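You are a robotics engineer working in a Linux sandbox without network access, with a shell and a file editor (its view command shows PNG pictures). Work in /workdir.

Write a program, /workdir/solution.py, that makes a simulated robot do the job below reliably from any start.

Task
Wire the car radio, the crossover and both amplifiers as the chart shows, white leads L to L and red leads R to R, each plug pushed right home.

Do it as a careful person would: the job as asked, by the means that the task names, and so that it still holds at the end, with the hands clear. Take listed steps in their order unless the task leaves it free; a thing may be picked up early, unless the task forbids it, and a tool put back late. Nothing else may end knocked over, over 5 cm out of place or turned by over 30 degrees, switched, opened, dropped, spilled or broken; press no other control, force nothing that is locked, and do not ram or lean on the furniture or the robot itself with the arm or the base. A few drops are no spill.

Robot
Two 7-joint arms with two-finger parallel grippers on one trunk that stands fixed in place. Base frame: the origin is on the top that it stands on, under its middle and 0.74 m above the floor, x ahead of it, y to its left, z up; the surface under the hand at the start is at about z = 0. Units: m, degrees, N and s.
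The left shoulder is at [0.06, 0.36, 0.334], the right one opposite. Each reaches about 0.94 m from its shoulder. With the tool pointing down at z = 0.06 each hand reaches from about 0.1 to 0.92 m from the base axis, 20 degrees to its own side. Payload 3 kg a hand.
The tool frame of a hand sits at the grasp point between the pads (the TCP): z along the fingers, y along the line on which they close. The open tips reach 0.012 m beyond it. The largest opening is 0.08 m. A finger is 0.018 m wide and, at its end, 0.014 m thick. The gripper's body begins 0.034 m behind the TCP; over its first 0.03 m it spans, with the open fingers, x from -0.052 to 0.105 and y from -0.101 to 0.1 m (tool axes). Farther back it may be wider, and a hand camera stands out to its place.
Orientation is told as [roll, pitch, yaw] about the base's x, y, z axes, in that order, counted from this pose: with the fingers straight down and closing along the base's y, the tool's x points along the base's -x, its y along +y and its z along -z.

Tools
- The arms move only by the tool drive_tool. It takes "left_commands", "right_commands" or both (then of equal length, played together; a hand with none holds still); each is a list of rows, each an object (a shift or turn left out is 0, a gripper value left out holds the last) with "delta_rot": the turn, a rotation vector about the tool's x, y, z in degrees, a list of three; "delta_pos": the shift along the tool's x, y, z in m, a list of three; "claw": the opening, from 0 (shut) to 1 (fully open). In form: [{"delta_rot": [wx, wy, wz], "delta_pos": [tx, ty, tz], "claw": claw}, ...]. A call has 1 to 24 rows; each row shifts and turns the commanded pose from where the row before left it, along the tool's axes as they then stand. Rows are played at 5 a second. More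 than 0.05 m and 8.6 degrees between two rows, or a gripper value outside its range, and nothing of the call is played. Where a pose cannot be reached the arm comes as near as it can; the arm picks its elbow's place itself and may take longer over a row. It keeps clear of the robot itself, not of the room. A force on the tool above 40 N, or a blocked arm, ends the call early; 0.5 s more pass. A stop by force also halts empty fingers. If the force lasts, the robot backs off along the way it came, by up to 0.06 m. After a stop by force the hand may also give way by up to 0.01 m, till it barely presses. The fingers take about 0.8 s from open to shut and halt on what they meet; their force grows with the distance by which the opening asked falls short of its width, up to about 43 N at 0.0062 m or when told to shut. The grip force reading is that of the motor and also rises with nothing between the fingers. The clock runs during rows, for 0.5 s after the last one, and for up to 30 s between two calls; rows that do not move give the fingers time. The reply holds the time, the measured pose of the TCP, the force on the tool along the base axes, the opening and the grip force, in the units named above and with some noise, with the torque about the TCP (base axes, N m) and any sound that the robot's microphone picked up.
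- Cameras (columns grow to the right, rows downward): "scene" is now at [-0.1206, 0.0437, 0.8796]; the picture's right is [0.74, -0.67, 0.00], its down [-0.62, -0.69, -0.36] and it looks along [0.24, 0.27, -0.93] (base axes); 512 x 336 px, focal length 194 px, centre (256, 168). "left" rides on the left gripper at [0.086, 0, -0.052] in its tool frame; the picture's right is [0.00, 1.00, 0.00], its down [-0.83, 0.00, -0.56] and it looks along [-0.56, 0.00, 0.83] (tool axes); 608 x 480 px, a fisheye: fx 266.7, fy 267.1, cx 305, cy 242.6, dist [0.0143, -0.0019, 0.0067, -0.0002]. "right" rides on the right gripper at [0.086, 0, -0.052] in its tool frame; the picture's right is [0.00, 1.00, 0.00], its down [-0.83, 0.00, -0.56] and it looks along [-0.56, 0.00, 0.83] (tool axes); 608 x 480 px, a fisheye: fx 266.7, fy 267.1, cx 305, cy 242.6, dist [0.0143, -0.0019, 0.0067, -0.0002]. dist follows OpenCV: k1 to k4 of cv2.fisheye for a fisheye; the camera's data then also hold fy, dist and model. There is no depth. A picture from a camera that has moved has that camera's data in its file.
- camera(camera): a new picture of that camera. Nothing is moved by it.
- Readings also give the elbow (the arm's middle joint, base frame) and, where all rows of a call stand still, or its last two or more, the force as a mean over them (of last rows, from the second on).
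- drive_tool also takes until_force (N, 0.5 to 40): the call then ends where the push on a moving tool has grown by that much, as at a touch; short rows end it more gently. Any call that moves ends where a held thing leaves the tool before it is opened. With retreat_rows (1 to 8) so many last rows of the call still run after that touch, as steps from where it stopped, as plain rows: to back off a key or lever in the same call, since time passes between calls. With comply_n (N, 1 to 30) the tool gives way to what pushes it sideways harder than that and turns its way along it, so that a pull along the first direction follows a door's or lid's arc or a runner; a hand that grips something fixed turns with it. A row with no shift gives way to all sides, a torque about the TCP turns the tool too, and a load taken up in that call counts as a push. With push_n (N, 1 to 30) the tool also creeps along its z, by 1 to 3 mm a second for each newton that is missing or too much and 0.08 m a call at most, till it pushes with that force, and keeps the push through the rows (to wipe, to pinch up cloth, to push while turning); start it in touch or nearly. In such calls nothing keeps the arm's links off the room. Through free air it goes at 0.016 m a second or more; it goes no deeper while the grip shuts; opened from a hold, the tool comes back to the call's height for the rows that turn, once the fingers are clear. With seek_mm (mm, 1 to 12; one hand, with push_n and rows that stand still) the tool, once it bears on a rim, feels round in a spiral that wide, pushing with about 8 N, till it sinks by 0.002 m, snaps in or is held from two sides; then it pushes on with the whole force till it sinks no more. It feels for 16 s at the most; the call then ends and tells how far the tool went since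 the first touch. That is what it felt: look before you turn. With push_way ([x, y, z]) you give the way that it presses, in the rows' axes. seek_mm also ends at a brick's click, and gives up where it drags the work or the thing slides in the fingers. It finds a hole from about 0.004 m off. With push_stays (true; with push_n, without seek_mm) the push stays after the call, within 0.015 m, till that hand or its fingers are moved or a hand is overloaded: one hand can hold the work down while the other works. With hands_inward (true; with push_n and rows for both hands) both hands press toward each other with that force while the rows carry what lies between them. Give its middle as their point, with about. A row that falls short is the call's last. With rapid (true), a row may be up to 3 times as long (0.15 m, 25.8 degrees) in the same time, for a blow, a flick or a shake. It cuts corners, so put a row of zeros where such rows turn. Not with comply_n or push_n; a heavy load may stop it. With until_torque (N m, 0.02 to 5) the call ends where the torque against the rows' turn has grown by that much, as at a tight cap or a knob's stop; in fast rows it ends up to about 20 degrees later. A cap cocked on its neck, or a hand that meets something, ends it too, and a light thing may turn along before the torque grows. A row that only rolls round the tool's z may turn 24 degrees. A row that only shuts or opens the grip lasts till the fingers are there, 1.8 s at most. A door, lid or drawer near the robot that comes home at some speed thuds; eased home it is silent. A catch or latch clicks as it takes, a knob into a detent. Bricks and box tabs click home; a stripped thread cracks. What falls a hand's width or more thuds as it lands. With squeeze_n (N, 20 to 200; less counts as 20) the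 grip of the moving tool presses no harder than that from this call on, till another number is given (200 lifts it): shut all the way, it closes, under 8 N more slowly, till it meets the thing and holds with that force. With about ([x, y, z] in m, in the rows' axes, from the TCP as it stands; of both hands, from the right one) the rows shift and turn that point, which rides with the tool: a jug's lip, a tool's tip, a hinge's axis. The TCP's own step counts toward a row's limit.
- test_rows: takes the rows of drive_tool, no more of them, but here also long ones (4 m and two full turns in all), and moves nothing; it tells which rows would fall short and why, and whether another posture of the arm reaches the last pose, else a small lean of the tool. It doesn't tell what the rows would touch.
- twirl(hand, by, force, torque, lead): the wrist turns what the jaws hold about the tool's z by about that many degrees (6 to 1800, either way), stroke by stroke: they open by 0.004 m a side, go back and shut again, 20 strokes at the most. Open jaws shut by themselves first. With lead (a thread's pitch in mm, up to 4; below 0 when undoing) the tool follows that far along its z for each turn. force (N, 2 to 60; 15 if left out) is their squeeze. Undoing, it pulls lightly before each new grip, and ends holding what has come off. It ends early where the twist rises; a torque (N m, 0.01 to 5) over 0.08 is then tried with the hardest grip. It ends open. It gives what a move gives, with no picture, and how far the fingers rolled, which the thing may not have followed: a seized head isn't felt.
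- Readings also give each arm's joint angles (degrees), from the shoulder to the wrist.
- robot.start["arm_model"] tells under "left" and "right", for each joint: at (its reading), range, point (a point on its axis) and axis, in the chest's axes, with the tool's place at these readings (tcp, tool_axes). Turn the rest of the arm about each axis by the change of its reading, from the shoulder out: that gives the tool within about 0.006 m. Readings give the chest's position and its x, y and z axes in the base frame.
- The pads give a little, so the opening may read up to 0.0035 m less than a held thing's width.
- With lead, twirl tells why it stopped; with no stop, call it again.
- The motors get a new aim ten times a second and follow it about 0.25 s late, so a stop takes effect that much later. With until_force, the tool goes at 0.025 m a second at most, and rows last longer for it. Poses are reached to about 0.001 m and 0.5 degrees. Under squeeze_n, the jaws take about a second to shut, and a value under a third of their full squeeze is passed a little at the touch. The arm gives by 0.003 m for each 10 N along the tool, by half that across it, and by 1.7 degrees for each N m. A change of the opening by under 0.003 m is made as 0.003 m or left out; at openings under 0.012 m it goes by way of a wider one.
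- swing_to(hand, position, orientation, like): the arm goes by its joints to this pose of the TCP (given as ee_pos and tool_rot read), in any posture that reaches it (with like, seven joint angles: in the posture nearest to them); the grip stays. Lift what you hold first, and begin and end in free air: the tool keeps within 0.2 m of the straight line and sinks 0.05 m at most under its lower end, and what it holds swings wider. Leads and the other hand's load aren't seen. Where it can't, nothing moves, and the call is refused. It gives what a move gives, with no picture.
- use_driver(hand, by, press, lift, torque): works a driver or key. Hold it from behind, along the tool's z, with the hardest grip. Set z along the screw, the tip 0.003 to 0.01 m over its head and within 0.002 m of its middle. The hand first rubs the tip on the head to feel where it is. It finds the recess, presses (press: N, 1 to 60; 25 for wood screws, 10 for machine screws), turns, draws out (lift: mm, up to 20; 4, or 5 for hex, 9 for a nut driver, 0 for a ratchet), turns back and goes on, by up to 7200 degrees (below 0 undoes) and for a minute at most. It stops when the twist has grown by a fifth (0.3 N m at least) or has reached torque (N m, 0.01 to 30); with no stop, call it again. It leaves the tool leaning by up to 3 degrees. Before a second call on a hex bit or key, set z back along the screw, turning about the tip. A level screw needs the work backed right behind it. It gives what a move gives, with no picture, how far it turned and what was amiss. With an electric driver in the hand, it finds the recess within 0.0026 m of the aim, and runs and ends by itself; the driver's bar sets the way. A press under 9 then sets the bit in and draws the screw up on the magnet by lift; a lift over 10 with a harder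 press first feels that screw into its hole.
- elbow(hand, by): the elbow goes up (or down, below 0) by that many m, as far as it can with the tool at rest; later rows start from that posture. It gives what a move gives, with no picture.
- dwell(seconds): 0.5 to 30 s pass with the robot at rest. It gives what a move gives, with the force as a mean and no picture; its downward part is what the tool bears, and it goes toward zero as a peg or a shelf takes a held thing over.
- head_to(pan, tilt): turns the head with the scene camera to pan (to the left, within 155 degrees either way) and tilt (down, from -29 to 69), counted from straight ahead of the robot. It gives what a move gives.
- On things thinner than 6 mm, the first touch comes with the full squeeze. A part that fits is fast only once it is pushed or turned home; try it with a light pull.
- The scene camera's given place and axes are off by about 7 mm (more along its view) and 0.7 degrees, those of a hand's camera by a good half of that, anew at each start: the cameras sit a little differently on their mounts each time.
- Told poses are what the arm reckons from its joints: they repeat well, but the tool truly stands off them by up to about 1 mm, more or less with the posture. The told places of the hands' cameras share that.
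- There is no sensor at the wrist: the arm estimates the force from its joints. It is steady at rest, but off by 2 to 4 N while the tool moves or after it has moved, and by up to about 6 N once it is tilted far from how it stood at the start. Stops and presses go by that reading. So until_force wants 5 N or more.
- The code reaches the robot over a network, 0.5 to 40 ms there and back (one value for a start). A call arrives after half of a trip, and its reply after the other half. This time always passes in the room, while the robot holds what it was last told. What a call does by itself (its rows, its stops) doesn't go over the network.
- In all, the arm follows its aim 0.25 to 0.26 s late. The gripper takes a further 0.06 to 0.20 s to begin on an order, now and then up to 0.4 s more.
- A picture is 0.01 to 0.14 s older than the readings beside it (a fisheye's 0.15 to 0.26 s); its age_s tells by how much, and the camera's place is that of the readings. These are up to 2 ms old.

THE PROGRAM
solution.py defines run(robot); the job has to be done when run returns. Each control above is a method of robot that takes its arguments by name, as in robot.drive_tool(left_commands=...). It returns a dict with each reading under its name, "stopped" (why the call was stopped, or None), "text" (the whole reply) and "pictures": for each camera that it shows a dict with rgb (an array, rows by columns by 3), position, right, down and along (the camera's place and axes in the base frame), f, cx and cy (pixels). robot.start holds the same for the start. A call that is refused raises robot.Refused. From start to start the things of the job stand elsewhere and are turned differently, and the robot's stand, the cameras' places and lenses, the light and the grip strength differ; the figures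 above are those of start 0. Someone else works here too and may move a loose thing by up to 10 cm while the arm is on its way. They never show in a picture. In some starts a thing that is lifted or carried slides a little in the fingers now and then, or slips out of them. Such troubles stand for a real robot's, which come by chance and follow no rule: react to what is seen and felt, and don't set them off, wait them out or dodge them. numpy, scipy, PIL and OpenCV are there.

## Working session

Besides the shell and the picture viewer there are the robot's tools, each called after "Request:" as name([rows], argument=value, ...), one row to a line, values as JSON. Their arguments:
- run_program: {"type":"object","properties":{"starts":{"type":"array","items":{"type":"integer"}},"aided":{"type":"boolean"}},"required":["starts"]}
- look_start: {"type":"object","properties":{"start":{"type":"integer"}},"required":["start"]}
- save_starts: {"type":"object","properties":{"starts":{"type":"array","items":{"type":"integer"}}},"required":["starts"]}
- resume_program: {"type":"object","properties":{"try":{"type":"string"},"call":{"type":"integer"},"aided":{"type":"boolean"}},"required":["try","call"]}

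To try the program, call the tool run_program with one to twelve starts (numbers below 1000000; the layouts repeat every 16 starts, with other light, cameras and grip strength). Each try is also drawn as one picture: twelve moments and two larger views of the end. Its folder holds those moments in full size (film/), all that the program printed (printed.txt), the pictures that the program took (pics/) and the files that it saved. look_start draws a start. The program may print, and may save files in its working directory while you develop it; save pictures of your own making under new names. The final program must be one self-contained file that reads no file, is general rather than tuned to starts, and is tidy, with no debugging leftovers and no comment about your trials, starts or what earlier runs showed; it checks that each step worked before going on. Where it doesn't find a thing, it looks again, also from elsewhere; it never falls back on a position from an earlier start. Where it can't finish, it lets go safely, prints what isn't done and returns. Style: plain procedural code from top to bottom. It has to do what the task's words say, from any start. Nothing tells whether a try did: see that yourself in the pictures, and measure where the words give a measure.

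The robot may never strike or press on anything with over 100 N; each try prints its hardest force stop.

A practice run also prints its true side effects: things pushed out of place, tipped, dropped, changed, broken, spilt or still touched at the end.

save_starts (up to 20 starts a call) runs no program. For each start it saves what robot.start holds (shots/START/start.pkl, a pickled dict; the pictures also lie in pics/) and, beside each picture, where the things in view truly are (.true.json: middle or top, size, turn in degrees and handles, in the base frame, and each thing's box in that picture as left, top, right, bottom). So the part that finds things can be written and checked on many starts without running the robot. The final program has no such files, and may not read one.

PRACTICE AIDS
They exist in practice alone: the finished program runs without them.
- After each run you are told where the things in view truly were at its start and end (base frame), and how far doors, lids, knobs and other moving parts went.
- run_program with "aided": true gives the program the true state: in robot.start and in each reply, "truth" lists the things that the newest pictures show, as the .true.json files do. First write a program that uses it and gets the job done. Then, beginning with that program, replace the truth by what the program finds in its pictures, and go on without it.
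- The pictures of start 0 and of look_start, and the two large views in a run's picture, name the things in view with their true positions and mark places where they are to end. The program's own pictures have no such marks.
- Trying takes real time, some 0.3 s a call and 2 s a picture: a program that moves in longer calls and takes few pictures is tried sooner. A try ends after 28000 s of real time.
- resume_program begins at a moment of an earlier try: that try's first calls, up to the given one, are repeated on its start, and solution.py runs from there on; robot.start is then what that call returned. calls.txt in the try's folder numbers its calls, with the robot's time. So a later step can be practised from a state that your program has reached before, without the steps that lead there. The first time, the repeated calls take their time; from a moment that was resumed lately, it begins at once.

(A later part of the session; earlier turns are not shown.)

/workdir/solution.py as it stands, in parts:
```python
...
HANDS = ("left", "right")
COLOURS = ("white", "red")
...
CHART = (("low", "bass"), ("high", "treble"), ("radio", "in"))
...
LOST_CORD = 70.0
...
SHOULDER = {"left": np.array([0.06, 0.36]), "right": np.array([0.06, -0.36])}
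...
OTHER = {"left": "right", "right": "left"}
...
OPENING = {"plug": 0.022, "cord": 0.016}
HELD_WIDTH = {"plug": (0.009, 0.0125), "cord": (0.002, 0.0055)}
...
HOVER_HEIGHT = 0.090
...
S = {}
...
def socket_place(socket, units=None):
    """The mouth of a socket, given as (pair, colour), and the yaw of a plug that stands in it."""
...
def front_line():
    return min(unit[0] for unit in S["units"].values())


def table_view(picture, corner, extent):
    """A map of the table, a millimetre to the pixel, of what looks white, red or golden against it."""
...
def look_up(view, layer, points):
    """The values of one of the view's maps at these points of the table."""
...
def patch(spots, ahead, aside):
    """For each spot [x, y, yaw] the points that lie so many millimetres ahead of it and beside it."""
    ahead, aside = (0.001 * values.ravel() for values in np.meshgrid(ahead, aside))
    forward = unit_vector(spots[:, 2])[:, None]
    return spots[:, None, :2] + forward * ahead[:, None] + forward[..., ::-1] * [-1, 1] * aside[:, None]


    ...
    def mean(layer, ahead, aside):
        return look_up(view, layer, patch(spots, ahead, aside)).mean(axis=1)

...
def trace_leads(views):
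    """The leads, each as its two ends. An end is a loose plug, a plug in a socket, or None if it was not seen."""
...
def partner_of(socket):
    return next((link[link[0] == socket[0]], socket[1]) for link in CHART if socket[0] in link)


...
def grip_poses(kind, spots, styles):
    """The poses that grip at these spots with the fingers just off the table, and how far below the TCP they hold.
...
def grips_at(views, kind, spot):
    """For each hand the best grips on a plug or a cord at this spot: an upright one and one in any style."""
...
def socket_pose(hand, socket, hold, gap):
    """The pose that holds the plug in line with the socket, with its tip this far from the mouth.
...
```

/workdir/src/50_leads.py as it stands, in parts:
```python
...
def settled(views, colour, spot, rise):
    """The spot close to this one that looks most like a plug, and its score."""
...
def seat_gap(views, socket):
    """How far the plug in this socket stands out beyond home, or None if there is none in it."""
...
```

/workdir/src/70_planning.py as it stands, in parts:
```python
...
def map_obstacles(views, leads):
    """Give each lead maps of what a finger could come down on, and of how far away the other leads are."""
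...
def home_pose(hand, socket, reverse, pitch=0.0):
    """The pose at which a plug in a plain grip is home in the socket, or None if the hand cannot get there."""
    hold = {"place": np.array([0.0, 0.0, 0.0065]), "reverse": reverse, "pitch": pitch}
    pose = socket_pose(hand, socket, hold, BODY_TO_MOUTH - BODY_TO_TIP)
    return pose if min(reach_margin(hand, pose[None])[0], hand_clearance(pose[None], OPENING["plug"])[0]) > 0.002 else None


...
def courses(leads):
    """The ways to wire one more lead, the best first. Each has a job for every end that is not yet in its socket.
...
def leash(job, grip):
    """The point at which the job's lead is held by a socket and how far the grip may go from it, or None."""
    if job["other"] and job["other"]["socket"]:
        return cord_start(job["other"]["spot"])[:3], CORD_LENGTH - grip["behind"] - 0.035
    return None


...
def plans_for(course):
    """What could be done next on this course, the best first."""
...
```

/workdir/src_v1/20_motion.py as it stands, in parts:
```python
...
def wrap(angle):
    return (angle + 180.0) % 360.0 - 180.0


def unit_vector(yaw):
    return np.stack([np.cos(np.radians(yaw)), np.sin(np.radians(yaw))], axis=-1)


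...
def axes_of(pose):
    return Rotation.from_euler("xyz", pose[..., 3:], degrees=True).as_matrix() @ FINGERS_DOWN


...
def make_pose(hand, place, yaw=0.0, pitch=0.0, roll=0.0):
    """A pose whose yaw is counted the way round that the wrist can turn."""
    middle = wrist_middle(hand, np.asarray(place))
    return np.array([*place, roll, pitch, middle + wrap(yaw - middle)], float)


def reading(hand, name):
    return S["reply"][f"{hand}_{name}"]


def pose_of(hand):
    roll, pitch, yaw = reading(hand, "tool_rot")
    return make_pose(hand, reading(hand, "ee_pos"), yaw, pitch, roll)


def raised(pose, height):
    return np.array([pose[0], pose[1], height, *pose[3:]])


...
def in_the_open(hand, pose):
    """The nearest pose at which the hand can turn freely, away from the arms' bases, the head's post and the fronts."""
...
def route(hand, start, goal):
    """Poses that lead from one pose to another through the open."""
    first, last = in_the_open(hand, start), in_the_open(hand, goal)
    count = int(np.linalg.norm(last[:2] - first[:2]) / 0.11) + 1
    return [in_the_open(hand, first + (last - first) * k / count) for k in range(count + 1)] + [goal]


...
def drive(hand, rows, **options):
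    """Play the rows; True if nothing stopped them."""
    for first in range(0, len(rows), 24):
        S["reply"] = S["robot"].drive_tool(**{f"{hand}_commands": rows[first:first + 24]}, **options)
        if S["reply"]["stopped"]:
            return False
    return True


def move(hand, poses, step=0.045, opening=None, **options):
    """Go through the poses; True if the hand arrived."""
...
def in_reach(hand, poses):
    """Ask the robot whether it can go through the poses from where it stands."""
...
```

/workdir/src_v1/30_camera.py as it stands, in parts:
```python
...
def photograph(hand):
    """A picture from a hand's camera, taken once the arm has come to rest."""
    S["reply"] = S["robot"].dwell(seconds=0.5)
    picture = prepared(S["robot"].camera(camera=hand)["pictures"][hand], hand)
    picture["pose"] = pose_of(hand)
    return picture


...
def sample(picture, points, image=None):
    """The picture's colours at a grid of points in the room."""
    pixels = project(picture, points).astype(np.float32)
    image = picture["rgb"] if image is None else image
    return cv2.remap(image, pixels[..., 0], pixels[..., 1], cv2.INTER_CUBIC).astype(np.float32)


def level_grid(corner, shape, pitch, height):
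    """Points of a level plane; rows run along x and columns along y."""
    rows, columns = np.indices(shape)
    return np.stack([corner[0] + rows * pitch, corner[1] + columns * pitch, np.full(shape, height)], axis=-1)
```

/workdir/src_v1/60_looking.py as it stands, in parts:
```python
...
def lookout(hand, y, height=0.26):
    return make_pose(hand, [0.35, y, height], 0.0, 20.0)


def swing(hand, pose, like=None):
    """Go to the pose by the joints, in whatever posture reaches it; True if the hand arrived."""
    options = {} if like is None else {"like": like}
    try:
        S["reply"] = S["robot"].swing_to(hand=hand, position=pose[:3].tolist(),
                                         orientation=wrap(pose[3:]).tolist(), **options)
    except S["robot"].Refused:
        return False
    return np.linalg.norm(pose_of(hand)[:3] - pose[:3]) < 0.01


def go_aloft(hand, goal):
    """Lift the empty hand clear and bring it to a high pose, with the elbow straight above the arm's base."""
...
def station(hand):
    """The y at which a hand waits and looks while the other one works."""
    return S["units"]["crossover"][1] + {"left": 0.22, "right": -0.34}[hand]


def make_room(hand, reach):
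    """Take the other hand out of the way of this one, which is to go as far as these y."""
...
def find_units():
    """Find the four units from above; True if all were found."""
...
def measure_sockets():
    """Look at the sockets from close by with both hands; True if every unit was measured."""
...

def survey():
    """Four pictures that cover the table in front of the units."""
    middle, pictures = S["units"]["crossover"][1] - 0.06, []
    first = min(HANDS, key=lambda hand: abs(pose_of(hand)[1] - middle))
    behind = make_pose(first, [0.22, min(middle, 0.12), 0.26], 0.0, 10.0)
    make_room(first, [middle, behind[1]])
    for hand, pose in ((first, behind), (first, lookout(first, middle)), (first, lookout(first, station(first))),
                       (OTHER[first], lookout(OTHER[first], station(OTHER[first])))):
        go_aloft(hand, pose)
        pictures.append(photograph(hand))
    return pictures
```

```bash
cd /workdir && grep -n "force" dev/e6.py | head -5; cat > src/80_acting.py <<'EOF'


# ---------------------------------------------------------------- handling

def holds(hand, kind):
    return HELD_WIDTH[kind][0] < reading(hand, "width") < HELD_WIDTH[kind][1]


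def let_go(hand, kind):
    """Open the fingers a little and lift them straight off."""
    drive(hand, [{"claw": OPENING[kind] / 0.08}])
    here = pose_of(hand)
    move(hand, [raised(here, max(here[2], HOVER_HEIGHT))], step=0.025)


def note_failure(grip, weight, either_hand=True):
    S["failures"].append((None if either_hand else grip["hand"], grip["pose"], weight))


def carrying_route(plan, start, above):
    """Poses that lift a lead from the start and bring it to the pose above its goal, without pulling at a socket."""
    grip = plan["grip"]
    lifted = raised(start, above[2])
    poses, tether = np.array([lifted] + route(grip["hand"], lifted, above)), leash(plan["job"], grip)
    if tether:
        offsets = poses[:, :3] - tether[0]
        poses[:, :3] = tether[0] + offsets * np.minimum(1.0, tether[1] / np.linalg.norm(offsets, axis=1, keepdims=True))
    return list(poses)


def first_in_reach(plans):
    """The first of the plans that the robot says it can follow, with the other hand out of its way."""
    for plan in plans:
        grip, above, goal = plan["grip"], plan["above"], plan["goal"]
        hand, pose = grip["hand"], grip["pose"]
        make_room(hand, [pose[1], above[1], goal[1]])
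        if in_reach(hand, route(hand, pose_of(hand), raised(pose, HOVER_HEIGHT)) + [pose] + carrying_route(plan, pose, above) + [goal]):
            return plan
        log("not in reach", hand, pose.round(3), goal.round(3))
        note_failure(grip, 0.7, either_hand=False)
    return None


def spot_from_close(grip, colour):
    """The spot to grip as the hovering hand sees it, or None if the thing is no longer there."""
    spot = grip["spot"]
    view = table_view(photograph(grip["hand"]), spot[:2] - 0.09, (0.18, 0.18))
    if grip["kind"] == "plug":
        for _ in range(4):
            spot, score = settled([view], colour, spot, 0.0)
        log("close score %.2f" % score)
        return spot if score > 0.35 else None
    offsets = np.array(list(itertools.product(np.arange(-0.008, 0.0081, 0.0005), range(-15, 16, 5))))
    spots = spot + offsets @ [[*unit_vector(spot[3] + 90.0), 0.0, 0.0], [0.0, 0.0, 0.0, 1.0]]
    along = np.arange(-12, 13, 3)
    scores = (look_up(view, colour, patch(spots, along, (-1.5, 0, 1.5))).mean(axis=1)
              - 0.5 * look_up(view, colour, patch(spots, along, (-4.5, 4.5))).mean(axis=1) - 15.0 * np.abs(offsets[:, 0]))
    log("close score %.2f" % scores.max())
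    return spots[scores.argmax()] if scores.max() > 0.35 else None


def close_on(hand, kind, pose):
    """Come down to the pose with care and shut the fingers; True if they hold a thing of this kind."""
    move(hand, [raised(pose, pose[2] + 0.02)], step=0.025)
    move(hand, [pose], step=0.006, until_force=10)
    miss = pose_of(hand) - pose
    if miss[2] < (0.003 if kind == "plug" else 0.0015):
        drive(hand, [{"claw": 0.0}], squeeze_n=200 if kind == "plug" else 20)
        if holds(hand, kind):
            return True
    log("no grip", miss.round(4), reading(hand, "width"), S["reply"]["stopped"])
    let_go(hand, kind)
    return False


def take(grip, colour):
    """Look again from close by and grip; the hold that this gives, or None."""
    hand, kind = grip["hand"], grip["kind"]
    if not move(hand, route(hand, pose_of(hand), raised(grip["pose"], grip["spot"][2] + 0.085)), opening=OPENING[kind]):
        log("hover not reached", S["reply"]["stopped"], pose_of(hand).round(3))
        note_failure(grip, 1.0, either_hand=False)
        return None
    spot = spot_from_close(grip, colour)
    if spot is not None:
        pose = grip_poses(kind, spot, grip["style"][None])[0][0]
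        if close_on(hand, kind, make_pose(hand, pose[:3], *pose[:2:-1])):
            here = pose_of(hand)
            log("took", kind, "moved by", ((spot - grip["spot"]) * [1000, 1000, 1000, 1]).round(1), reading(hand, "width"))
            return {"place": axes_of(here).T @ (spot[:3] - here[:3]) * [1, 0, 1], "reverse": grip["reverse"], "pitch": here[4], "from": here}
    note_failure(grip, 0.8)
    return None


def carry(plan, above, goal):
    """Bring what the hand holds over the other leads and down to the goal; True if it is still held there."""
    hand, kind = plan["grip"]["hand"], plan["grip"]["kind"]
    arrived = move(hand, carrying_route(plan, pose_of(hand), above), step=0.03) and holds(hand, kind) and move(hand, [goal], step=0.02)
    if not arrived:
        log("carry ended", S["reply"]["stopped"], pose_of(hand).round(3), reading(hand, "width"))
    return arrived and holds(hand, kind)


def set_down(hand, kind):
    """Lower what the hand may still hold over the open table, and let go."""
    here = pose_of(hand)
    if holds(hand, kind) and here[2] > 0.026:
        low = in_the_open(hand, raised(here, 0.021))
        low[0] = min(low[0], front_line() - 0.06 - 0.06 * abs(np.sin(np.radians(low[5]))))
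        move(hand, [raised(low, here[2]), raised(low, 0.04)], step=0.02)
        move(hand, [low], step=0.006, until_force=10)
    let_go(hand, kind)


def shift_lead(plan):
    grip = plan["grip"]
    S["clearings"] += "clears" in plan
    if take(grip, plan["job"]["lead"]["colour"]):
        carry(plan, plan["above"], plan["goal"])
        set_down(grip["hand"], grip["kind"])
        note_failure(grip, 0.3)


def push_on(hand, socket):
    """Push the held plug on in short steps till it bears hard, and ease off again."""
    mouth, yaw = socket_place(socket)
    forward = np.array([*unit_vector(yaw), 0.0])
    way = axes_of(pose_of(hand)).T @ forward
    drive(hand, [{}, {}])
    at_rest, travel = np.array(reading(hand, "force")), [pose_of(hand)[:3] @ forward]
    trace = []
    for _ in range(13):
        drive(hand, [{"delta_pos": (0.002 * way).tolist()}, {}, {}])
        force = (at_rest - reading(hand, "force")) @ forward
        travel.append(pose_of(hand)[:3] @ forward)
        trace.append("%.1f:%d%s" % (1000 * (travel[-1] - mouth @ forward), force, "*" * ("snap" in S["heard"])))
        stuck = len(travel) > 2 and travel[-1] - travel[-3] < 0.0005
        if force > 21 or (force > 10 and (stuck or "snap" in S["heard"])) or S["reply"]["stopped"] or travel[-1] > mouth @ forward - 0.011:
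            break
    log("push", *trace)
    if not S["reply"]["stopped"]:
        drive(hand, [{"delta_pos": ((travel[-1] - travel[0] - 0.002 * (len(travel) - 1)) * way).tolist()}])


def push_home(hand, socket, hold):
    """Set the pin on the socket and push, feeling round for the hole if need be; True if the plug snapped in."""
    S["heard"] = ""
    for lift, feel in ((0.0, False), (0.0, True), (0.005, True), (-0.004, True)):
        ready = socket_pose(hand, socket, hold, 0.002) + [0.0, 0.0, lift, 0.0, 0.0, 0.0]
        for step in (0.005, 0.002):
            move(hand, [ready], step=step)
        if feel:
            way = axes_of(ready).T @ [*unit_vector(socket_place(socket)[1]), 0.0]
            drive(hand, [{}, {}, {}], push_n=10, push_way=way.tolist(), seek_mm=6)
            log("seek", S["reply"].get("heard"), ((pose_of(hand) - ready)[:3] * 1000).round(1), (S["reply"]["stopped"] or "")[:110])
        push_on(hand, socket)
        if "snap" in S["heard"] or not holds(hand, "plug"):
            break
        back = pose_of(hand)
        back[0] = ready[0] - 0.006
        move(hand, [back], step=0.005)
    return "snap" in S["heard"]


def plug_in(plan):
    """Take a plug to its socket and push it home; if it will not go in, put it back where it lay."""
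    hand, socket = plan["grip"]["hand"], plan["job"]["socket"]
    hold = take(plan["grip"], socket[1])
    if hold is None:
        return
    before = socket_pose(hand, socket, hold, 0.012)
    if carry(plan, raised(before, HOVER_HEIGHT), before):
        note(hand, hold, socket)
        snapped = push_home(hand, socket, hold)
        if snapped or not holds(hand, "plug"):
            S["plugged"].append(socket)
            S["sure"] += [socket] * snapped
            let_go(hand, "plug")
            return
        S["misses"].append((hand, socket))
        carry(plan, raised(hold["from"], HOVER_HEIGHT), raised(hold["from"], 0.021))
    note_failure(plan["grip"], 0.4, either_hand=False)
    set_down(hand, "plug")


def take_standing(socket, gap):
    """Grip the plug that stands this far out of its socket; the hand that holds it, or None."""
    hands = sorted(HANDS, key=lambda hand: abs(socket_place(socket)[0][1] - SHOULDER[hand][1]))
    for hand, reverse in itertools.product(hands, (False, True)):
        home = home_pose(hand, socket, reverse)
        if home is not None:
            pose = home - [gap, 0.0, 0.0, 0.0, 0.0, 0.0]
            make_room(hand, [pose[1]])
            if move(hand, route(hand, pose_of(hand), raised(pose, HOVER_HEIGHT)), opening=OPENING["plug"]):
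                return hand if close_on(hand, "plug", pose) else None
    return None


def reseat(socket, gap):
    """Push a plug that stands out of its socket home again."""
    S["reseated"].append(socket)
    hand = take_standing(socket, gap)
    if hand:
        S["heard"] = ""
        push_on(hand, socket)
        S["sure"] += [socket] * ("snap" in S["heard"])
        let_go(hand, "plug")


def unplug(socket):
    """Draw a plug out of its socket and lay it down in front of it."""
    S["unplugged"].append(socket)
    hand = take_standing(socket, 0.0)
    if hand:
        move(hand, [pose_of(hand) - [0.025, 0.0, 0.0, 0.0, 0.0, 0.0]], step=0.005)
        set_down(hand, "plug")
        S["plugged"].remove(socket)


# ---------------------------------------------------------------- the job

def review_sockets(views):
    """Forget the sockets that have lost their plugs; give the others whose plugs are not home, with the gaps."""
    proud, text = [], []
    for socket in list(S["plugged"]):
        gap = seat_gap(views, socket)
        text.append("%s%s:%s" % (socket[0][:3], socket[1][0], "NONE" if gap is None else "%.1f" % (1000 * gap)))
        if socket in S["sure"]:
            continue
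        if gap is None:
            S["plugged"].remove(socket)
        elif gap < 0.003:
            S["sure"].append(socket)
        elif S["reseated"].count(socket) < 2:
            proud.append((socket, gap))
    log("gaps", *text)
    return proud


def unfinished_sockets(leads):
    """The sockets whose lead does not end in the socket that the chart names, the one plugged last first."""
    wrong = [end["socket"] for lead in leads for end, other in (lead["ends"], lead["ends"][::-1])
             if end and end["socket"] and (other and other["socket"]) != partner_of(end["socket"])]
    return [socket for socket in S["plugged"][::-1] if socket in wrong]


def choose_plan(views, leads):
    """The best thing to do next that the robot can reach, or None."""
    map_obstacles(views, leads)
    for lead in leads:
        for end in lead["ends"]:
            if end and not end["socket"]:
                end["grips"] = grips_at(lead, "plug", end["spot"])
    for course in courses(leads)[:10]:
        plan = first_in_reach(plans_for(course)[:5])
        if plan:
            return plan
    return None


def wire_up():
    """Survey and act, one plug at a time; give the sockets that are not wired as the chart shows."""
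    sockets = [(pair, colour) for link in CHART for pair in link for colour in COLOURS]
    idle = 0
    for count in range(61):
        views = survey(0.025 * ((count + 1) % 3 - 1))
        proud = review_sockets(views)
        leads = trace_leads(views)
        S["pairs seen"] = [np.array([end["spot"][:2] for end in lead["ends"]]) for lead in leads if lead["margin"] > 20 and all(lead["ends"])]
        unfinished = unfinished_sockets(leads)
        wanting = [socket for socket in sockets if socket not in S["sure"] or socket not in S["plugged"] or socket in unfinished]
        if not wanting or count == 60 or idle == 5:
            show(views, leads, None)
            return wanting
        plan = None if proud else choose_plan(views, leads)
        show(views, leads, plan)
        idle = 0 if plan or proud else idle + 1
        if proud:
            reseat(*proud[0])
        elif plan and plan["plugs in"]:
            plug_in(plan)
        elif plan:
            shift_lead(plan)
        elif idle > 2 and unfinished and len(S["unplugged"]) < 5:
            unplug(unfinished[0])
            idle = 1
        else:
            S["failures"].clear()


def run(robot):
    S.update({"robot": robot, "reply": robot.start, "heard": "", "mount": {hand: np.zeros(6) for hand in HANDS}, "units": {},
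              "plugged": [], "sure": [], "reseated": [], "unplugged": [], "pairs seen": [], "failures": [], "misses": [], "clearings": 0})
    if not (find_units() and measure_sockets()):
        print("Not done: the units and their sockets were not found, so nothing is wired.")
        return
    wanting = wire_up()
    if wanting:
        print("Not done: these sockets are not wired as the chart shows:", ", ".join(" ".join(socket) for socket in wanting))
    else:
        print("All six leads are wired and every plug is home.")
EOF
python3 - <<'EOF'
import re
def sub(f,a,b):
    s=open(f).read(); assert a in s,(f,a); open(f,'w').write(s.replace(a,b))
sub('/workdir/src/20_motion.py','''def reading(hand, name):''','''def keep(reply):
    """Keep the robot's latest reply. A pop tells that some plug has come loose, so that none is sure any more."""
    S["reply"] = reply
    S["heard"] += str(reply.get("heard") or "")
    if "pop" in str(reply.get("heard")):
        S["sure"].clear()
    return reply


def reading(hand, name):''')
sub('/workdir/src/20_motion.py','''        S["reply"] = S["robot"].drive_tool(**{f"{hand}_commands": rows[first:first + 24]}, **options)
        if S["reply"]["stopped"]:''','''        if keep(S["robot"].drive_tool(**{f"{hand}_commands": rows[first:first + 24]}, **options))["stopped"]:''')
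sub('/workdir/src/30_camera.py','''S["reply"] = S["robot"].dwell(seconds=0.5)''','''keep(S["robot"].dwell(seconds=0.5))''')
sub('/workdir/src/60_looking.py','''        S["reply"] = S["robot"].swing_to(hand=hand, position=pose[:3].tolist(),
                                         orientation=wrap(pose[3:]).tolist(), **options)''','''        keep(S["robot"].swing_to(hand=hand, position=pose[:3].tolist(), orientation=wrap(pose[3:]).tolist(), **options))''')
s=open('/workdir/src/60_looking.py').read()
s=s[:s.index('def survey():')]+'''def survey(shift):
    """Four views that cover the table in front of the units, taken this far to the left of their usual places."""
    middle, views = S["units"]["crossover"][1] - 0.06, []
    first = min(HANDS, key=lambda hand: abs(pose_of(hand)[1] - middle))
    second = OTHER[first]
    behind = make_pose(first, [0.22, min(middle + shift, 0.12), 0.26], 0.0, 10.0)
    make_room(first, [middle + shift, behind[1]])
    for hand, pose in ((first, behind), (first, lookout(first, middle + shift)),
                       (first, lookout(first, station(first) + shift)), (second, lookout(second, station(second) + shift))):
        go_aloft(hand, pose)
        views.append(table_view(photograph(hand), (0.03, middle - 0.56), (0.4, 1.14)))
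    return views
'''
open('/workdir/src/60_looking.py','w').write(s)
EOF
cat > dev/debug.py <<'EOF'


import pickle, time
np.set_printoptions(suppress=True, linewidth=200)
DBG = {"round": 0, "notes": [], "expect": None}
def log(*a):
    with open("log.txt", "a") as f: print("   ", *a, file=f)
def note(hand, hold, socket):
    DBG["notes"].append((photograph(hand), hold, socket, dict(S["units"]), DBG["round"])); pickle.dump(DBG["notes"], open("notes.pkl", "wb"))
def show(views, leads, plan):
    DBG["round"] += 1
    st = {k: v for k, v in S.items() if k not in ("robot", "reply")} | {"pictures": [v["picture"] for v in views], "calls": getattr(S["robot"], "calls", 0)}
    pickle.dump(st, open("state%02d.pkl" % DBG["round"], "wb"))
    corner = views[0]["corner"]; grid = level_grid(corner, (410, 1140), 0.001, 0.006)
    nearest = np.argmin([np.linalg.norm(grid - v["picture"]["position"], axis=-1) for v in views], axis=0)
    im = np.choose(nearest[..., None], [sample(v["picture"], grid) for v in views])
    im = (255 * (np.clip(im, 0, 255) / 255) ** 0.7).astype(np.uint8).copy()
    px = lambda q: np.ascontiguousarray(np.round((np.asarray(q)[..., :2] - corner) * 1000).astype(np.int32)[..., ::-1])
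    pt = lambda q: tuple(px(q).tolist())
    for k, lead in enumerate(leads):
        col = [(0, 0, 255), (0, 200, 255), (255, 0, 255)][k % 3]
        for end in lead["ends"]:
            if end and not end["socket"]: cv2.circle(im, pt(end["spot"][:2] + 0.03 * unit_vector(end["spot"][3])), 3, col, -1)
        for end in lead["ends"][:1] if lead["cost"] < LOST_CORD else lead["ends"]:
            if end:
                for q in end["cord"][::2]: cv2.circle(im, pt(q), 1, col, -1)
    if DBG["expect"] is not None:
        cv2.circle(im, pt(DBG["expect"]), 14, (255, 255, 255), 1); DBG["expect"] = None
    text = "%d t=%d c=%d in=%d" % (DBG["round"], S["reply"]["clock"], st["calls"], len(S["plugged"]))
    if plan:
        g = plan["grip"]; spot = g["pose"][None, [0, 1, 2, 5]]
        cv2.polylines(im, [px(patch(spot, (-9, 9), (-25, 25))[0][[0, 1, 3, 2]])], True, (0, 255, 0) if g["hand"] == "left" else (255, 128, 0), 2)
        cv2.arrowedLine(im, pt(g["pose"]), pt(plan["goal"]), (255, 255, 0), 1, tipLength=0.05)
        if "expect" in plan:
            DBG["expect"] = plan["expect"]
            cv2.arrowedLine(im, *[pt(q) for q in patch(plan["expect"][None], (-20, 25), (0,))[0]], (0, 0, 255), 2, tipLength=0.3)
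        text += " %s %s b%.2f %s %s cost %.1f %s %s %s" % (g["hand"], g["kind"], g["behind"], g["pose"][[0, 1, 2, 5]].round(3).tolist(), g["style"].tolist(), plan["cost"],
                                                      "PLUG" if plan["plugs in"] else "clear" if "clears" in plan else "shift", "/".join(plan["job"]["socket"]), plan["goal"][[0, 1, 5]].round(2).tolist())
    cv2.putText(im, text, (5, 16), 0, 0.5, (255, 255, 0), 1)
    cv2.imwrite("round%02d.png" % DBG["round"], im[..., ::-1])
    with open("log.txt", "a") as f:
        print(text, "|", " ".join("%s%d/%d" % (l["colour"][0], l["cost"], l["margin"]) for l in leads), file=f)
EOF
dev/build.sh dev/debug.py dev/watch.py && python3 -m pyflakes solution.py 2>/dev/null | head
```

```text
(no output)
```

Request:
run_program(starts=[2,5,7,12])

```text
start 2: the program ran to its end; ended at 3315 s after 2141 calls; force stops 3, the hardest at 40 N; side effects: none; picture: runs/020_start2/film.png
truly, at the start (base frame, m): white audio lead middle [0.297, 0.353, 0.006]; white plug middle [0.218, 0.251, 0.006], turned -45.0 degrees; white plug middle [0.25, 0.239, 0.007], turned 10.0 degrees; red audio lead middle [0.298, 0.303, 0.003]; red plug middle [0.284, 0.174, 0.006], turned -2.0 degrees; red plug middle [0.327, 0.173, 0.006], turned -3.0 degrees; white audio lead middle [0.326, 0.097, 0.009]; white plug middle [0.324, 0.009, 0.006], turned -45.0 degrees; white plug middle [0.367, -0.003, 0.006], turned -21.0 degrees; red audio lead middle [0.189, 0.046, 0.003]; red plug middle [0.209, -0.084, 0.006], turned -149.0 degrees; red plug middle [0.25, -0.07, 0.006], turned 6.0 degrees; white audio lead middle [0.16, -0.214, 0.003]; white plug middle [0.07, -0.119, 0.006], turned 21.0 degrees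; white plug middle [0.106, -0.094, 0.006], turned 21.0 degrees; red audio lead middle [0.299, -0.263, 0.003]
truly, at the end (base frame, m): white audio lead middle [0.279, 0.358, 0.004]; white plug middle [0.215, 0.247, 0.006], turned -34.0 degrees; white plug middle [0.246, 0.237, 0.006], turned -8.0 degrees; red audio lead middle [0.263, 0.22, 0.016]; red plug middle [0.386, 0.296, 0.032], turned -109.0 degrees; red plug middle [0.386, 0.138, 0.032], turned 98.0 degrees; white audio lead middle [0.235, 0.116, 0.017]; white plug middle [0.386, 0.092, 0.032], turned -97.0 degrees; white plug middle [0.248, 0.006, 0.009], turned -68.0 degrees; red audio lead middle [0.27, -0.056, 0.015]; red plug middle [0.386, -0.164, 0.032], turned 87.0 degrees; red plug middle [0.386, 0.056, 0.032], turned -75.0 degrees; white audio lead middle [0.16, -0.214, 0.003]; white plug middle [0.07, -0.119, 0.006], turned 30.0 degrees; white plug middle [0.106, -0.094, 0.006], turned 30.0 degrees; red audio lead middle [0.294, -0.19, 0.016]
Not done: these sockets are not wired as the chart shows: low white, bass white, high white, treble white, radio white, in white

start 5: the program ran to its end; ended at 2839 s after 1911 calls; force stops 4, the hardest at 40 N; side effects: none; picture: runs/020_start5/film.png
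truly, at the start (base frame, m): white audio lead middle [0.209, 0.288, 0.003]; white plug middle [0.172, 0.162, 0.006], turned -19.0 degrees; white plug middle [0.215, 0.157, 0.006], turned -19.0 degrees; red audio lead middle [0.327, 0.361, 0.003]; red plug middle [0.294, 0.234, 0.006], turned -172.0 degrees; red plug middle [0.338, 0.23, 0.006], turned -17.0 degrees; white audio lead middle [0.367, 0.089, 0.003]; white plug middle [0.349, -0.038, 0.006], turned -11.0 degrees; white plug middle [0.393, -0.041, 0.006], turned -11.0 degrees; red audio lead middle [0.115, 0.066, 0.003]; red plug middle [0.113, -0.065, 0.006], turned -159.0 degrees; red plug middle [0.156, -0.059, 0.006], turned -4.0 degrees; white audio lead middle [0.218, -0.293, 0.003]; white plug middle [0.14, -0.188, 0.006], turned 25.0 degrees; white plug middle [0.179, -0.168, 0.006], turned 16.0 degrees; red audio lead middle [0.303, -0.376, 0.003]
truly, at the end (base frame, m): white audio lead middle [0.34, 0.103, 0.019]; white plug middle [0.386, 0.174, 0.031], turned 13.0 degrees; white plug middle [0.357, 0.173, 0.007], turned -60.0 degrees; red audio lead middle [0.33, 0.366, 0.003]; red plug middle [0.284, 0.247, 0.006], turned -168.0 degrees; red plug middle [0.338, 0.23, 0.006], turned -49.0 degrees; white audio lead middle [0.365, 0.114, 0.026]; white plug middle [0.387, -0.018, 0.007], turned -84.0 degrees; white plug middle [0.35, -0.004, 0.007], turned -131.0 degrees; red audio lead middle [0.113, 0.065, 0.003]; red plug middle [0.113, -0.065, 0.006], turned -159.0 degrees; red plug middle [0.144, -0.06, 0.006], turned -26.0 degrees; white audio lead middle [0.224, -0.302, 0.003]; white plug middle [0.136, -0.193, 0.006], turned -141.0 degrees; white plug middle [0.171, -0.199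, 0.006], turned -128.0 degrees; red audio lead middle [0.294, -0.188, 0.017]
Not done: these sockets are not wired as the chart shows: low white, bass white, high white, high red, treble white, treble red, radio white, radio red, in white, in red

start 7: the program ran to its end; ended at 2240 s after 1479 calls; force stops 2, the hardest at 40 N; side effects: none; picture: runs/020_start7/film.png
truly, at the start (base frame, m): white audio lead middle [0.338, 0.586, 0.003]; white plug middle [0.305, 0.46, 0.006], turned -17.0 degrees; white plug middle [0.349, 0.456, 0.006], turned -22.0 degrees; red audio lead middle [0.359, 0.498, 0.004]; red plug middle [0.324, 0.375, 0.006], turned -165.0 degrees; red plug middle [0.367, 0.366, 0.006], turned -169.0 degrees; white audio lead middle [0.373, 0.175, 0.004]; white plug middle [0.344, 0.063, 0.006], turned 167.0 degrees; white plug middle [0.382, 0.042, 0.006], turned -30.0 degrees; red audio lead middle [0.263, 0.19, 0.003]; red plug middle [0.22, 0.066, 0.006], turned -177.0 degrees; red plug middle [0.263, 0.059, 0.006], turned -22.0 degrees; white audio lead middle [0.201, -0.085, 0.003]; red audio lead middle [0.341, -0.183, 0.003]; red plug middle [0.334, -0.052, 0.006], turned 176.0 degrees; red plug middle [0.378, -0.057, 0.006], turned -18.0 degrees
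truly, at the end (base frame, m): white audio lead middle [0.298, 0.406, 0.02]; white plug middle [0.385, 0.374, 0.031], turned 76.0 degrees; white plug middle [0.386, 0.532, 0.032], turned -80.0 degrees; red audio lead middle [0.273, 0.4, 0.024]; red plug middle [0.386, 0.338, 0.032], turned 90.0 degrees; red plug middle [0.386, 0.496, 0.032], turned -90.0 degrees; white audio lead middle [0.28, 0.179, 0.023]; white plug middle [0.386, 0.072, 0.032], turned -90.0 degrees; white plug middle [0.386, 0.292, 0.032], turned -89.0 degrees; red audio lead middle [0.292, 0.012, 0.014]; red plug middle [0.386, -0.154, 0.032], turned -13.0 degrees; red plug middle [0.386, 0.174, 0.032], turned 47.0 degrees; white audio lead middle [0.292, 0.048, 0.025]; white plug middle [0.386, 0.21, 0.032], turned -101.0 degrees; white plug middle [0.386, -0.118, 0.032], turned -95.0 degrees; red audio lead middle [0.316, 0.133, 0.024]
All six leads are wired and every plug is home.

start 12: the program ran to its end; ended at 1549 s after 1018 calls; force stops 2, the hardest at 40 N; side effects: none; picture: runs/020_start12/film.png
truly, at the start (base frame, m): white audio lead middle [0.244, 0.485, 0.004]; white plug middle [0.185, 0.366, 0.006], turned 159.0 degrees; white plug middle [0.226, 0.358, 0.006], turned 166.0 degrees; red audio lead middle [0.279, 0.496, 0.004]; red plug middle [0.275, 0.369, 0.006], turned 178.0 degrees; red plug middle [0.319, 0.368, 0.006], turned 2.0 degrees; white audio lead middle [0.439, 0.209, 0.045]; white plug middle [0.352, 0.145, 0.006], turned 145.0 degrees; white plug middle [0.386, 0.118, 0.006], turned -52.0 degrees; red audio lead middle [0.199, 0.223, 0.003]; red plug middle [0.134, 0.109, 0.006], turned 173.0 degrees; red plug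 middle [0.176, 0.094, 0.006], turned -32.0 degrees; white audio lead middle [0.1, -0.09, 0.003]; white plug middle [0.104, 0.04, 0.006], turned -25.0 degrees; white plug middle [0.147, 0.031, 0.006], turned -25.0 degrees; red audio lead middle [0.324, -0.207, 0.003]
truly, at the end (base frame, m): white audio lead middle [0.262, 0.45, 0.019]; white plug middle [0.386, 0.532, 0.032], turned -92.0 degrees; white plug middle [0.386, 0.374, 0.032], turned -92.0 degrees; red audio lead middle [0.262, 0.415, 0.015]; red plug middle [0.386, 0.338, 0.032], turned 87.0 degrees; red plug middle [0.386, 0.496, 0.032], turned 64.0 degrees; white audio lead middle [0.295, 0.046, 0.012]; white plug middle [0.386, -0.117, 0.032], turned -90.0 degrees; white plug middle [0.386, 0.21, 0.032], turned -89.0 degrees; red audio lead middle [0.314, 0.16, 0.019]; red plug middle [0.386, 0.036, 0.032], turned -72.0 degrees; red plug middle [0.386, 0.256, 0.032], turned -90.0 degrees; white audio lead middle [0.34, 0.149, 0.031]; white plug middle [0.386, 0.292, 0.032], turned 91.0 degrees; white plug middle [0.386, 0.072, 0.032], turned 89.0 degrees; red audio lead middle [0.327, 0.01, 0.019]
All six leads are wired and every plug is home.
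```

```bash
cd /workdir; grep -v "close score\|gaps" runs/020_start12/log.txt | cut -c1-200 | head -120; grep gaps runs/020_start12/log.txt | tail -4
```

```text
1 t=66 c=49 in=0 left cord b0.21 [0.318, -0.291, 0.012, -129.8] [0.0, 180.0, 0.0, 0.0] cost 1.8 shift bass/red [0.13, -0.16, -189.8] | w5/74 w9/70 w80/70 r7/147 r5/147 r4/148
    took cord moved by [-0.8  0.6  0.  -5. ] 0.0031
2 t=126 c=78 in=0 right plug b0.00 [0.318, 0.369, 0.014, 94.8] [0.0, 180.0, 0.0, -2.5] cost 2.3 shift radio/red [0.28, 0.11, 124.8] | w8/111 w7/112 w80/111 r7/159 r4/162 r12/159
    took plug moved by [0.7 1.  0.  3. ] 0.0105
      ! call 103 t=None test_rows right hand would fall short: row 5, 6, 7, 8, 9 (row 5: the arm would meet the other arm; short by 0.047 m and 20.0 degrees; another posture of the arm reaches the las
    not in reach right [  0.255   0.372   0.012   0.      0.    210.   ] [  0.337   0.354   0.021   0.      0.    210.   ]
3 t=168 c=104 in=0 right cord b0.15 [0.344, 0.366, 0.012, 170.0] [0.0, 30.0, 0.0, 0.0] cost 3.2 shift in/red [0.33, 0.36, 230.0] | w7/112 w80/85 w14/85 r8/91 r5/114 r80/91
    took cord moved by [-0.3 -0.4  0.   5. ] 0.0031
4 t=205 c=129 in=0 left cord b0.23 [0.311, 0.531, 0.012, -156.2] [0.0, 0.0, 0.0, 0.0] cost 3.3 clear in/white [0.11, 0.7, -96.2] | w8/111 w8/91 w80/91 r5/94 r6/113 r80/94
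      ! call 134 t=220.1 drive_tool stopped in row 4 (left hand): the force on the tool passed its limit at 40 N (the readings are from after the stop); the commanded
    took cord moved by [-0.4  0.9  0.  -5. ] 0.0031
      ! call 137 t=230.0 drive_tool stopped in row 16 (left hand): the force on the tool passed its limit at 40 N (the readings are from after the stop); the commande
    carry ended stopped in row 16 (left hand): the force on the tool passed its limit at 40 N (the readings are from after the stop); the commanded pose is now the measured one [  0.125   0.69    0.04
5 t=257 c=157 in=0 left plug b0.00 [0.292, 0.166, 0.012, -100.8] [0.0, 0.0, 0.0, 0.0] cost 0.7 PLUG radio/red [0.36, 0.5, -0.14] | w8/111 w80/94 w5/94 r4/161 r4/170 r14/161
    took plug moved by [-0.4 -0.1  0.   1.2] 0.0105
    push -25.2:0 -24.0:0 -22.7:3 -22.3:7 -21.0:9 -19.8:13 -15.9:6* -15.8:15*
6 t=313 c=198 in=1 right plug b0.00 [0.256, 0.307, 0.012, 103.0] [-0.004, 160.0, 0.0, 0.0] cost 1.7 PLUG in/red [0.36, 0.34, 179.94] | w8/111 w80/111 w6/113 r6/161 r5/168 r12/161
    no grip [-0.0003  0.0004  0.0032  0.     -0.1     0.1   ] 0.0221 stopped in row 4 (right hand): the force on the tool changed by as much as was asked; the commanded pose now lies on the row's line
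7 t=351 c=221 in=1 right cord b0.05 [0.233, 0.341, 0.014, 127.2] [0.0, 180.0, -12.0, 0.0] cost 2.4 shift in/red [0.25, 0.36, 127.2] | w7/112 w80/112 w5/114 r6/179 r6/179 r14/179
    no grip [-0.0003 -0.0004  0.0022 -0.2     0.      0.3   ] 0.016 None
      ! call 229 t=365.2 drive_tool right hand out of reach, approached as far as the arm can: row 12 (row 12: the arm would meet the other arm; short by 0.007 m and 3.0 degrees)
8 t=383 c=243 in=1 right plug b0.00 [0.257, 0.307, 0.012, 114.2] [-0.004, 170.0, 0.0, 0.0] cost 2.5 PLUG in/red [0.36, 0.34, 179.94] | w7/112 w80/112 w5/114 r6/180 r6/180 r12/180
    no grip [-0.0003 -0.0003  0.0032 -0.1     0.1     0.1   ] 0.0221 stopped in row 4 (right hand): the force on the tool changed by as much as was asked; the commanded pose now lies on the row's line
9 t=419 c=266 in=1 right cord b0.07 [0.223, 0.354, 0.015, 132.0] [0.0, 180.0, -24.0, 0.0] cost 2.8 shift in/red [0.24, 0.38, 132.0] | w8/111 w80/111 w5/114 r6/113 r5/114 r80/113
    took cord moved by [-0.7 -0.7  0.   0. ] 0.0027
      ! call 278 t=439.5 drive_tool right hand out of reach, approached as far as the arm can: row 10 (row 10: the arm would meet the other arm; short by 0.004 m and 2.0 degrees)
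10 t=459 c=292 in=1 right plug b0.00 [0.282, 0.33, 0.012, 130.8] [0.0, 180.0, 0.0, 0.0] cost 0.5 PLUG in/red [0.36, 0.34, 179.94] | w7/112 w80/112 w5/114 r6/157 r5/168 r15/157
    took plug moved by [-0.4  1.4  0.   1.8] 0.0105
    push -25.5:1 -23.9:2 -23.4:4 -22.9:9 -21.4:8 -20.7:12 -16.3:9* -16.3:13*
11 t=508 c=332 in=2 left cord b0.08 [0.237, 0.612, 0.012, -7.8] [0.0, 0.0, 0.0, 0.0] cost 1.8 shift in/white [0.25, 0.65, -7.8] | w7/112 w80/112 w6/113 r8/200 r5/183 r10/183
    took cord moved by [0.1 1.  0.  0. ] 0.0031
12 t=543 c=356 in=2 left plug b0.00 [0.321, 0.634, 0.012, -1.8] [0.0, 0.0, 0.0, 0.0] cost 0.0 PLUG in/white [0.36, 0.37, -0.06] | w8/111 w5/94 w80/94 r8/151 r4/115 r80/115
    took plug moved by [2.  1.7 0.  0.6] 0.0109
    push -24.8:0 -23.2:0 -21.6:2 -21.1:4 -19.0:4 -17.8:6 -17.2:8 -16.4:11 -11.9:7* -11.9:13*
13 t=594 c=397 in=3 left plug b0.00 [0.336, 0.596, 0.014, 37.2] [0.0, 0.0, 0.0, -2.5] cost 0.3 PLUG radio/white [0.36, 0.53, -0.14] | w7/92 w8/111 w80/92 r9/215 r4/180 r15/180
    took plug moved by [0.3 1.1 0.  1.8] 0.0105
    push -23.9:0 -21.9:0 -20.9:2 -19.4:2 -19.0:6 -17.7:8 -16.6:12 -12.2:6* -12.2:10*
14 t=652 c=440 in=4 left plug b0.47 [0.353, 0.147, 0.015, -127.8] [0.0, 0.0, 0.0, 5.0] cost 4.1 shift treble/white [0.25, -0.26, -7.8] | w8/131 w8/111 w80/111 r9/217 r5/181 r12/181
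    took plug moved by [-1.3  0.6  0.   1.2] 0.0105
      ! call 452 t=679.3 drive_tool left hand out of reach, approached as far as the arm can: row 2 (row 2: the arm would meet the other arm; short by 0.022 m and 0.0 degrees)
      ! call 453 t=680.0 drive_tool left hand out of reach, approached as far as the arm can: row 1 (row 1: the arm would meet the other arm; short by 0.044 m and 0.0 degrees)
15 t=713 c=470 in=4 left plug b0.00 [0.25, -0.263, 0.012, -49.2] [0.0, 0.0, 0.0, 0.0] cost 0.3 PLUG bass/white [0.36, -0.12, 0.13] | w8/202 w8/93 w8/93 r10/212 r5/176 r17/176
    took plug moved by [ 1.7 -2.7  0.   1.8] 0.0105
    push -25.3:-1 -23.2:0 -21.7:-1 -19.9:-1 -18.7:1 -17.5:5 -17.0:8 -15.9:10 -14.9:13 -10.8:8*
16 t=775 c=514 in=5 right plug b0.00 [0.251, 0.123, 0.012, 100.8] [0.0, 0.0, 0.0, 0.0] cost 0.3 PLUG low/white [0.36, 0.21, -0.06] | w8/223 w8/162 w8/162 r10/214 r5/179 r15/179
    took plug moved by [ 0.4 -0.1  0.   1.2] 0.0105
    push -25.2:2 -23.3:2 -22.6:4 -21.3:6 -19.8:9 -18.9:12 -18.5:14 -14.5:10*
17 t=820 c=554 in=6 right plug b0.00 [0.337, -0.171, 0.012, -3.0] [0.0, 0.0, 0.0, 0.0] cost 0.1 PLUG bass/red [0.36, -0.15, 0.13] | w8/223 w9/202 w7/202 r9/215 r4/179 r15/179
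    took plug moved by [ 2.7  0.3  0.  -0.6] 0.0109
    push -25.6:0 -23.4:0 -22.2:2 -20.7:3 -19.8:5 -18.3:8 -17.4:12 -13.6:6* -13.3:10*
18 t=879 c=597 in=7 left plug b0.00 [0.338, -0.249, 0.012, -14.8] [0.0, 20.0, 0.0, 0.0] cost 0.5 PLUG low/red [0.36, 0.17, -0.06] | w7/227 w8/227 w4/227 r10/211 r18/156 r4/156
    took plug moved by [ 0.8 -0.4  0.   1.8] 0.0105
    push -24.6:0 -23.1:1 -21.7:2 -20.8:5 -19.7:7 -18.5:11 -15.2:4* -14.3:8* -14.3:13*
19 t=933 c=639 in=8 right plug b0.00 [0.135, 0.111, 0.012, 70.2] [0.0, 180.0, 0.0, 0.0] cost 0.3 PLUG treble/red [0.36, 0.04, 180.06] | w8/225 w10/223 w5/223 r10/224 r24/189 r5/189
    took plug moved by [ 0.   0.7  0.  -1.8] 0.0109
    push -25.9:2 -24.7:4 -23.8:8 -22.4:10 -21.7:12 -17.5:6* -17.3:13*
20 t=993 c=679 in=9 left plug b0.00 [0.168, 0.06, 0.012, -160.8] [0.0, 0.0, 0.0, 0.0] cost 0.7 PLUG high/red [0.36, 0.26, -0.06] | w8/225 w12/221 w5/221 r9/218 r26/202 r11/202
    took plug moved by [-1.7  1.7  0.  -1.8] 0.0109
    push -25.5:0 -23.8:2 -22.6:3 -21.5:8 -20.1:9 -19.2:11 -15.5:7* -14.8:11*
      ! call 721 t=None test_rows left hand would fall short: row 10 (row 10: the arm would meet the other arm; short by 0.086 m and 0.0 degrees; another posture of the arm reaches the last pose)
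    not in reach left [   0.1     -0.177    0.014    0.      -9.    -128.   ] [   0.194   -0.156    0.021    0.      -9.    -128.   ]
21 t=1053 c=722 in=10 left cord b0.31 [0.117, -0.143, 0.012, -112.0] [0.0, 0.0, 0.0, 0.0] cost 2.4 shift high/white [0.24, -0.21, -112.0] | w8/226 w15/219 w4/219 r10/169 r24/107 r80/107
    took cord moved by [-0.5  0.2  0.   5. ] 0.0031
22 t=1097 c=749 in=10 right cord b0.06 [0.242, -0.098, 0.012, 91.8] [0.0, 0.0, 0.0, 0.0] cost 1.9 shift treble/white [0.21, -0.02, 91.8] | w8/204 w15/197 w6/197 r9/190 r23/129 r80/129
    took cord moved by [0. 0. 0. 0.] 0.0031
23 t=1151 c=777 in=10 left cord b0.27 [0.155, -0.155, 0.012, -64.2] [0.0, 0.0, 0.0, 0.0] cost 1.7 shift treble/white [0.14, -0.16, -64.2] | w8/203 w18/193 w8/193 r9/190 r28/171 r80/171
    took cord moved by [0.9 0.4 0.  0. ] 0.0027
24 t=1208 c=805 in=10 left cord b0.11 [0.109, -0.084, 0.012, -253.8] [0.0, 0.0, 0.0, 0.0] cost 2.1 shift high/white [0.22, 0.0, -253.8] | w8/205 w16/198 w5/198 r9/190 r24/175 r80/175
    took cord moved by [1.  0.3 0.  0. ] 0.0031
25 t=1266 c=836 in=10 left plug b0.00 [0.191, 0.106, 0.014, -254.0] [0.0, 10.0, -9.0, 0.0] cost 1.6 PLUG high/white [0.36, 0.29, -0.06] | w7/143 w16/134 w68/134 r10/189 r25/174 r80/174
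    took plug moved by [-0.3  2.7  0.  -2.4] 0.0112
    push -25.4:0 -23.0:0 -21.2:1 -19.6:2 -19.6:8 -19.5:14
      ! call 862 t=1314.1 drive_tool stopped in row 3 (left hand): it sank and bears again, or is held from two sides; the commanded pose is now the measured one
    seek None [10.  -0.2  4.3] stopped in row 3 (left hand): it sank and bears again, or is held from two sides; the commanded pose is now th
    push -17.3:4 -16.9:10 -16.9:16
      ! call 871 t=1328.4 drive_tool stopped in row 3 (left hand): it sank and bears again, or is held from two sides; the commanded pose is now the measured one
    seek None [ 9.5 -0.2 -0.9] stopped in row 3 (left hand): it sank and bears again, or is held from two sides; the commanded pose is now th
    push -17.6:4 -17.0:9 -17.0:15 -16.9:22
    seek None [ 9.8 -0.1  8.4] 
    push -17.4:4 -17.1:9 -17.0:15
26 t=1405 c=910 in=10 left cord b0.05 [0.204, 0.062, 0.033, -228.2] [0.0, 0.0, 0.0, 0.0] cost 2.5 shift high/white [0.23, 0.08, -228.2] | w8/198 w16/189 w13/189 r9/190 r25/126 r80/126
    took cord moved by [2.6 2.3 0.  5. ] 0.0031
27 t=1444 c=937 in=10 right plug b0.00 [0.168, 0.084, 0.012, 193.2] [0.0, 0.0, 0.0, 0.0] cost 0.2 PLUG treble/white [0.36, 0.07, 0.06] | w8/198 w15/191 w12/191 r10/189 r26/125 r80/125
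    took plug moved by [-2. -2.  0.  0.] 0.0105
    push -24.9:0 -22.6:0 -21.4:4 -20.4:6 -19.2:8 -18.7:11 -16.6:12 -13.4:9* -12.2:9* -12.1:15*
28 t=1507 c=980 in=11 right plug b0.00 [0.265, 0.102, 0.014, 64.0] [-0.004, -20.0, -9.0, 0.0] cost 5.3 PLUG high/white [0.36, 0.29, -0.06] | w8/151 w17/142 w80/142 r9/190 r28/171 r80/171
    took plug moved by [ 0.   2.7  0.  -1.2] 0.0105
    push -30.4:0 -29.4:2 -29.1:5 -27.4:5 -27.0:8 -26.7:12 -24.3:13 -20.4:7* -20.3:10*
29 t=1548 c=1018 in=12 | w7/172 w17/162 w80/162 r9/190 r31/122 r80/122
    gaps radr:0.2 inr:-0.2 inw:-0.8 radw:-0.2 basw:-0.5 loww:-0.5 basr:-0.2 lowr:-0.5 trer:-0.2 higr:-0.2
    gaps radr:-0.2 inr:0.0 inw:-0.5 radw:-0.8 basw:-0.8 loww:-0.8 basr:-0.2 lowr:0.0 trer:-0.5 higr:-0.5
    gaps radr:-0.2 inr:-0.5 inw:-0.8 radw:-0.5 basw:-0.8 loww:-0.5 basr:-0.5 lowr:0.0 trer:0.0 higr:-0.8 trew:-1.0
    gaps radr:-0.2 inr:-0.5 inw:-0.8 radw:0.0 basw:-0.8 loww:-0.2 basr:-0.8 lowr:-0.2 trer:-0.2 higr:-0.8 trew:-1.2 higw:-1.2
```

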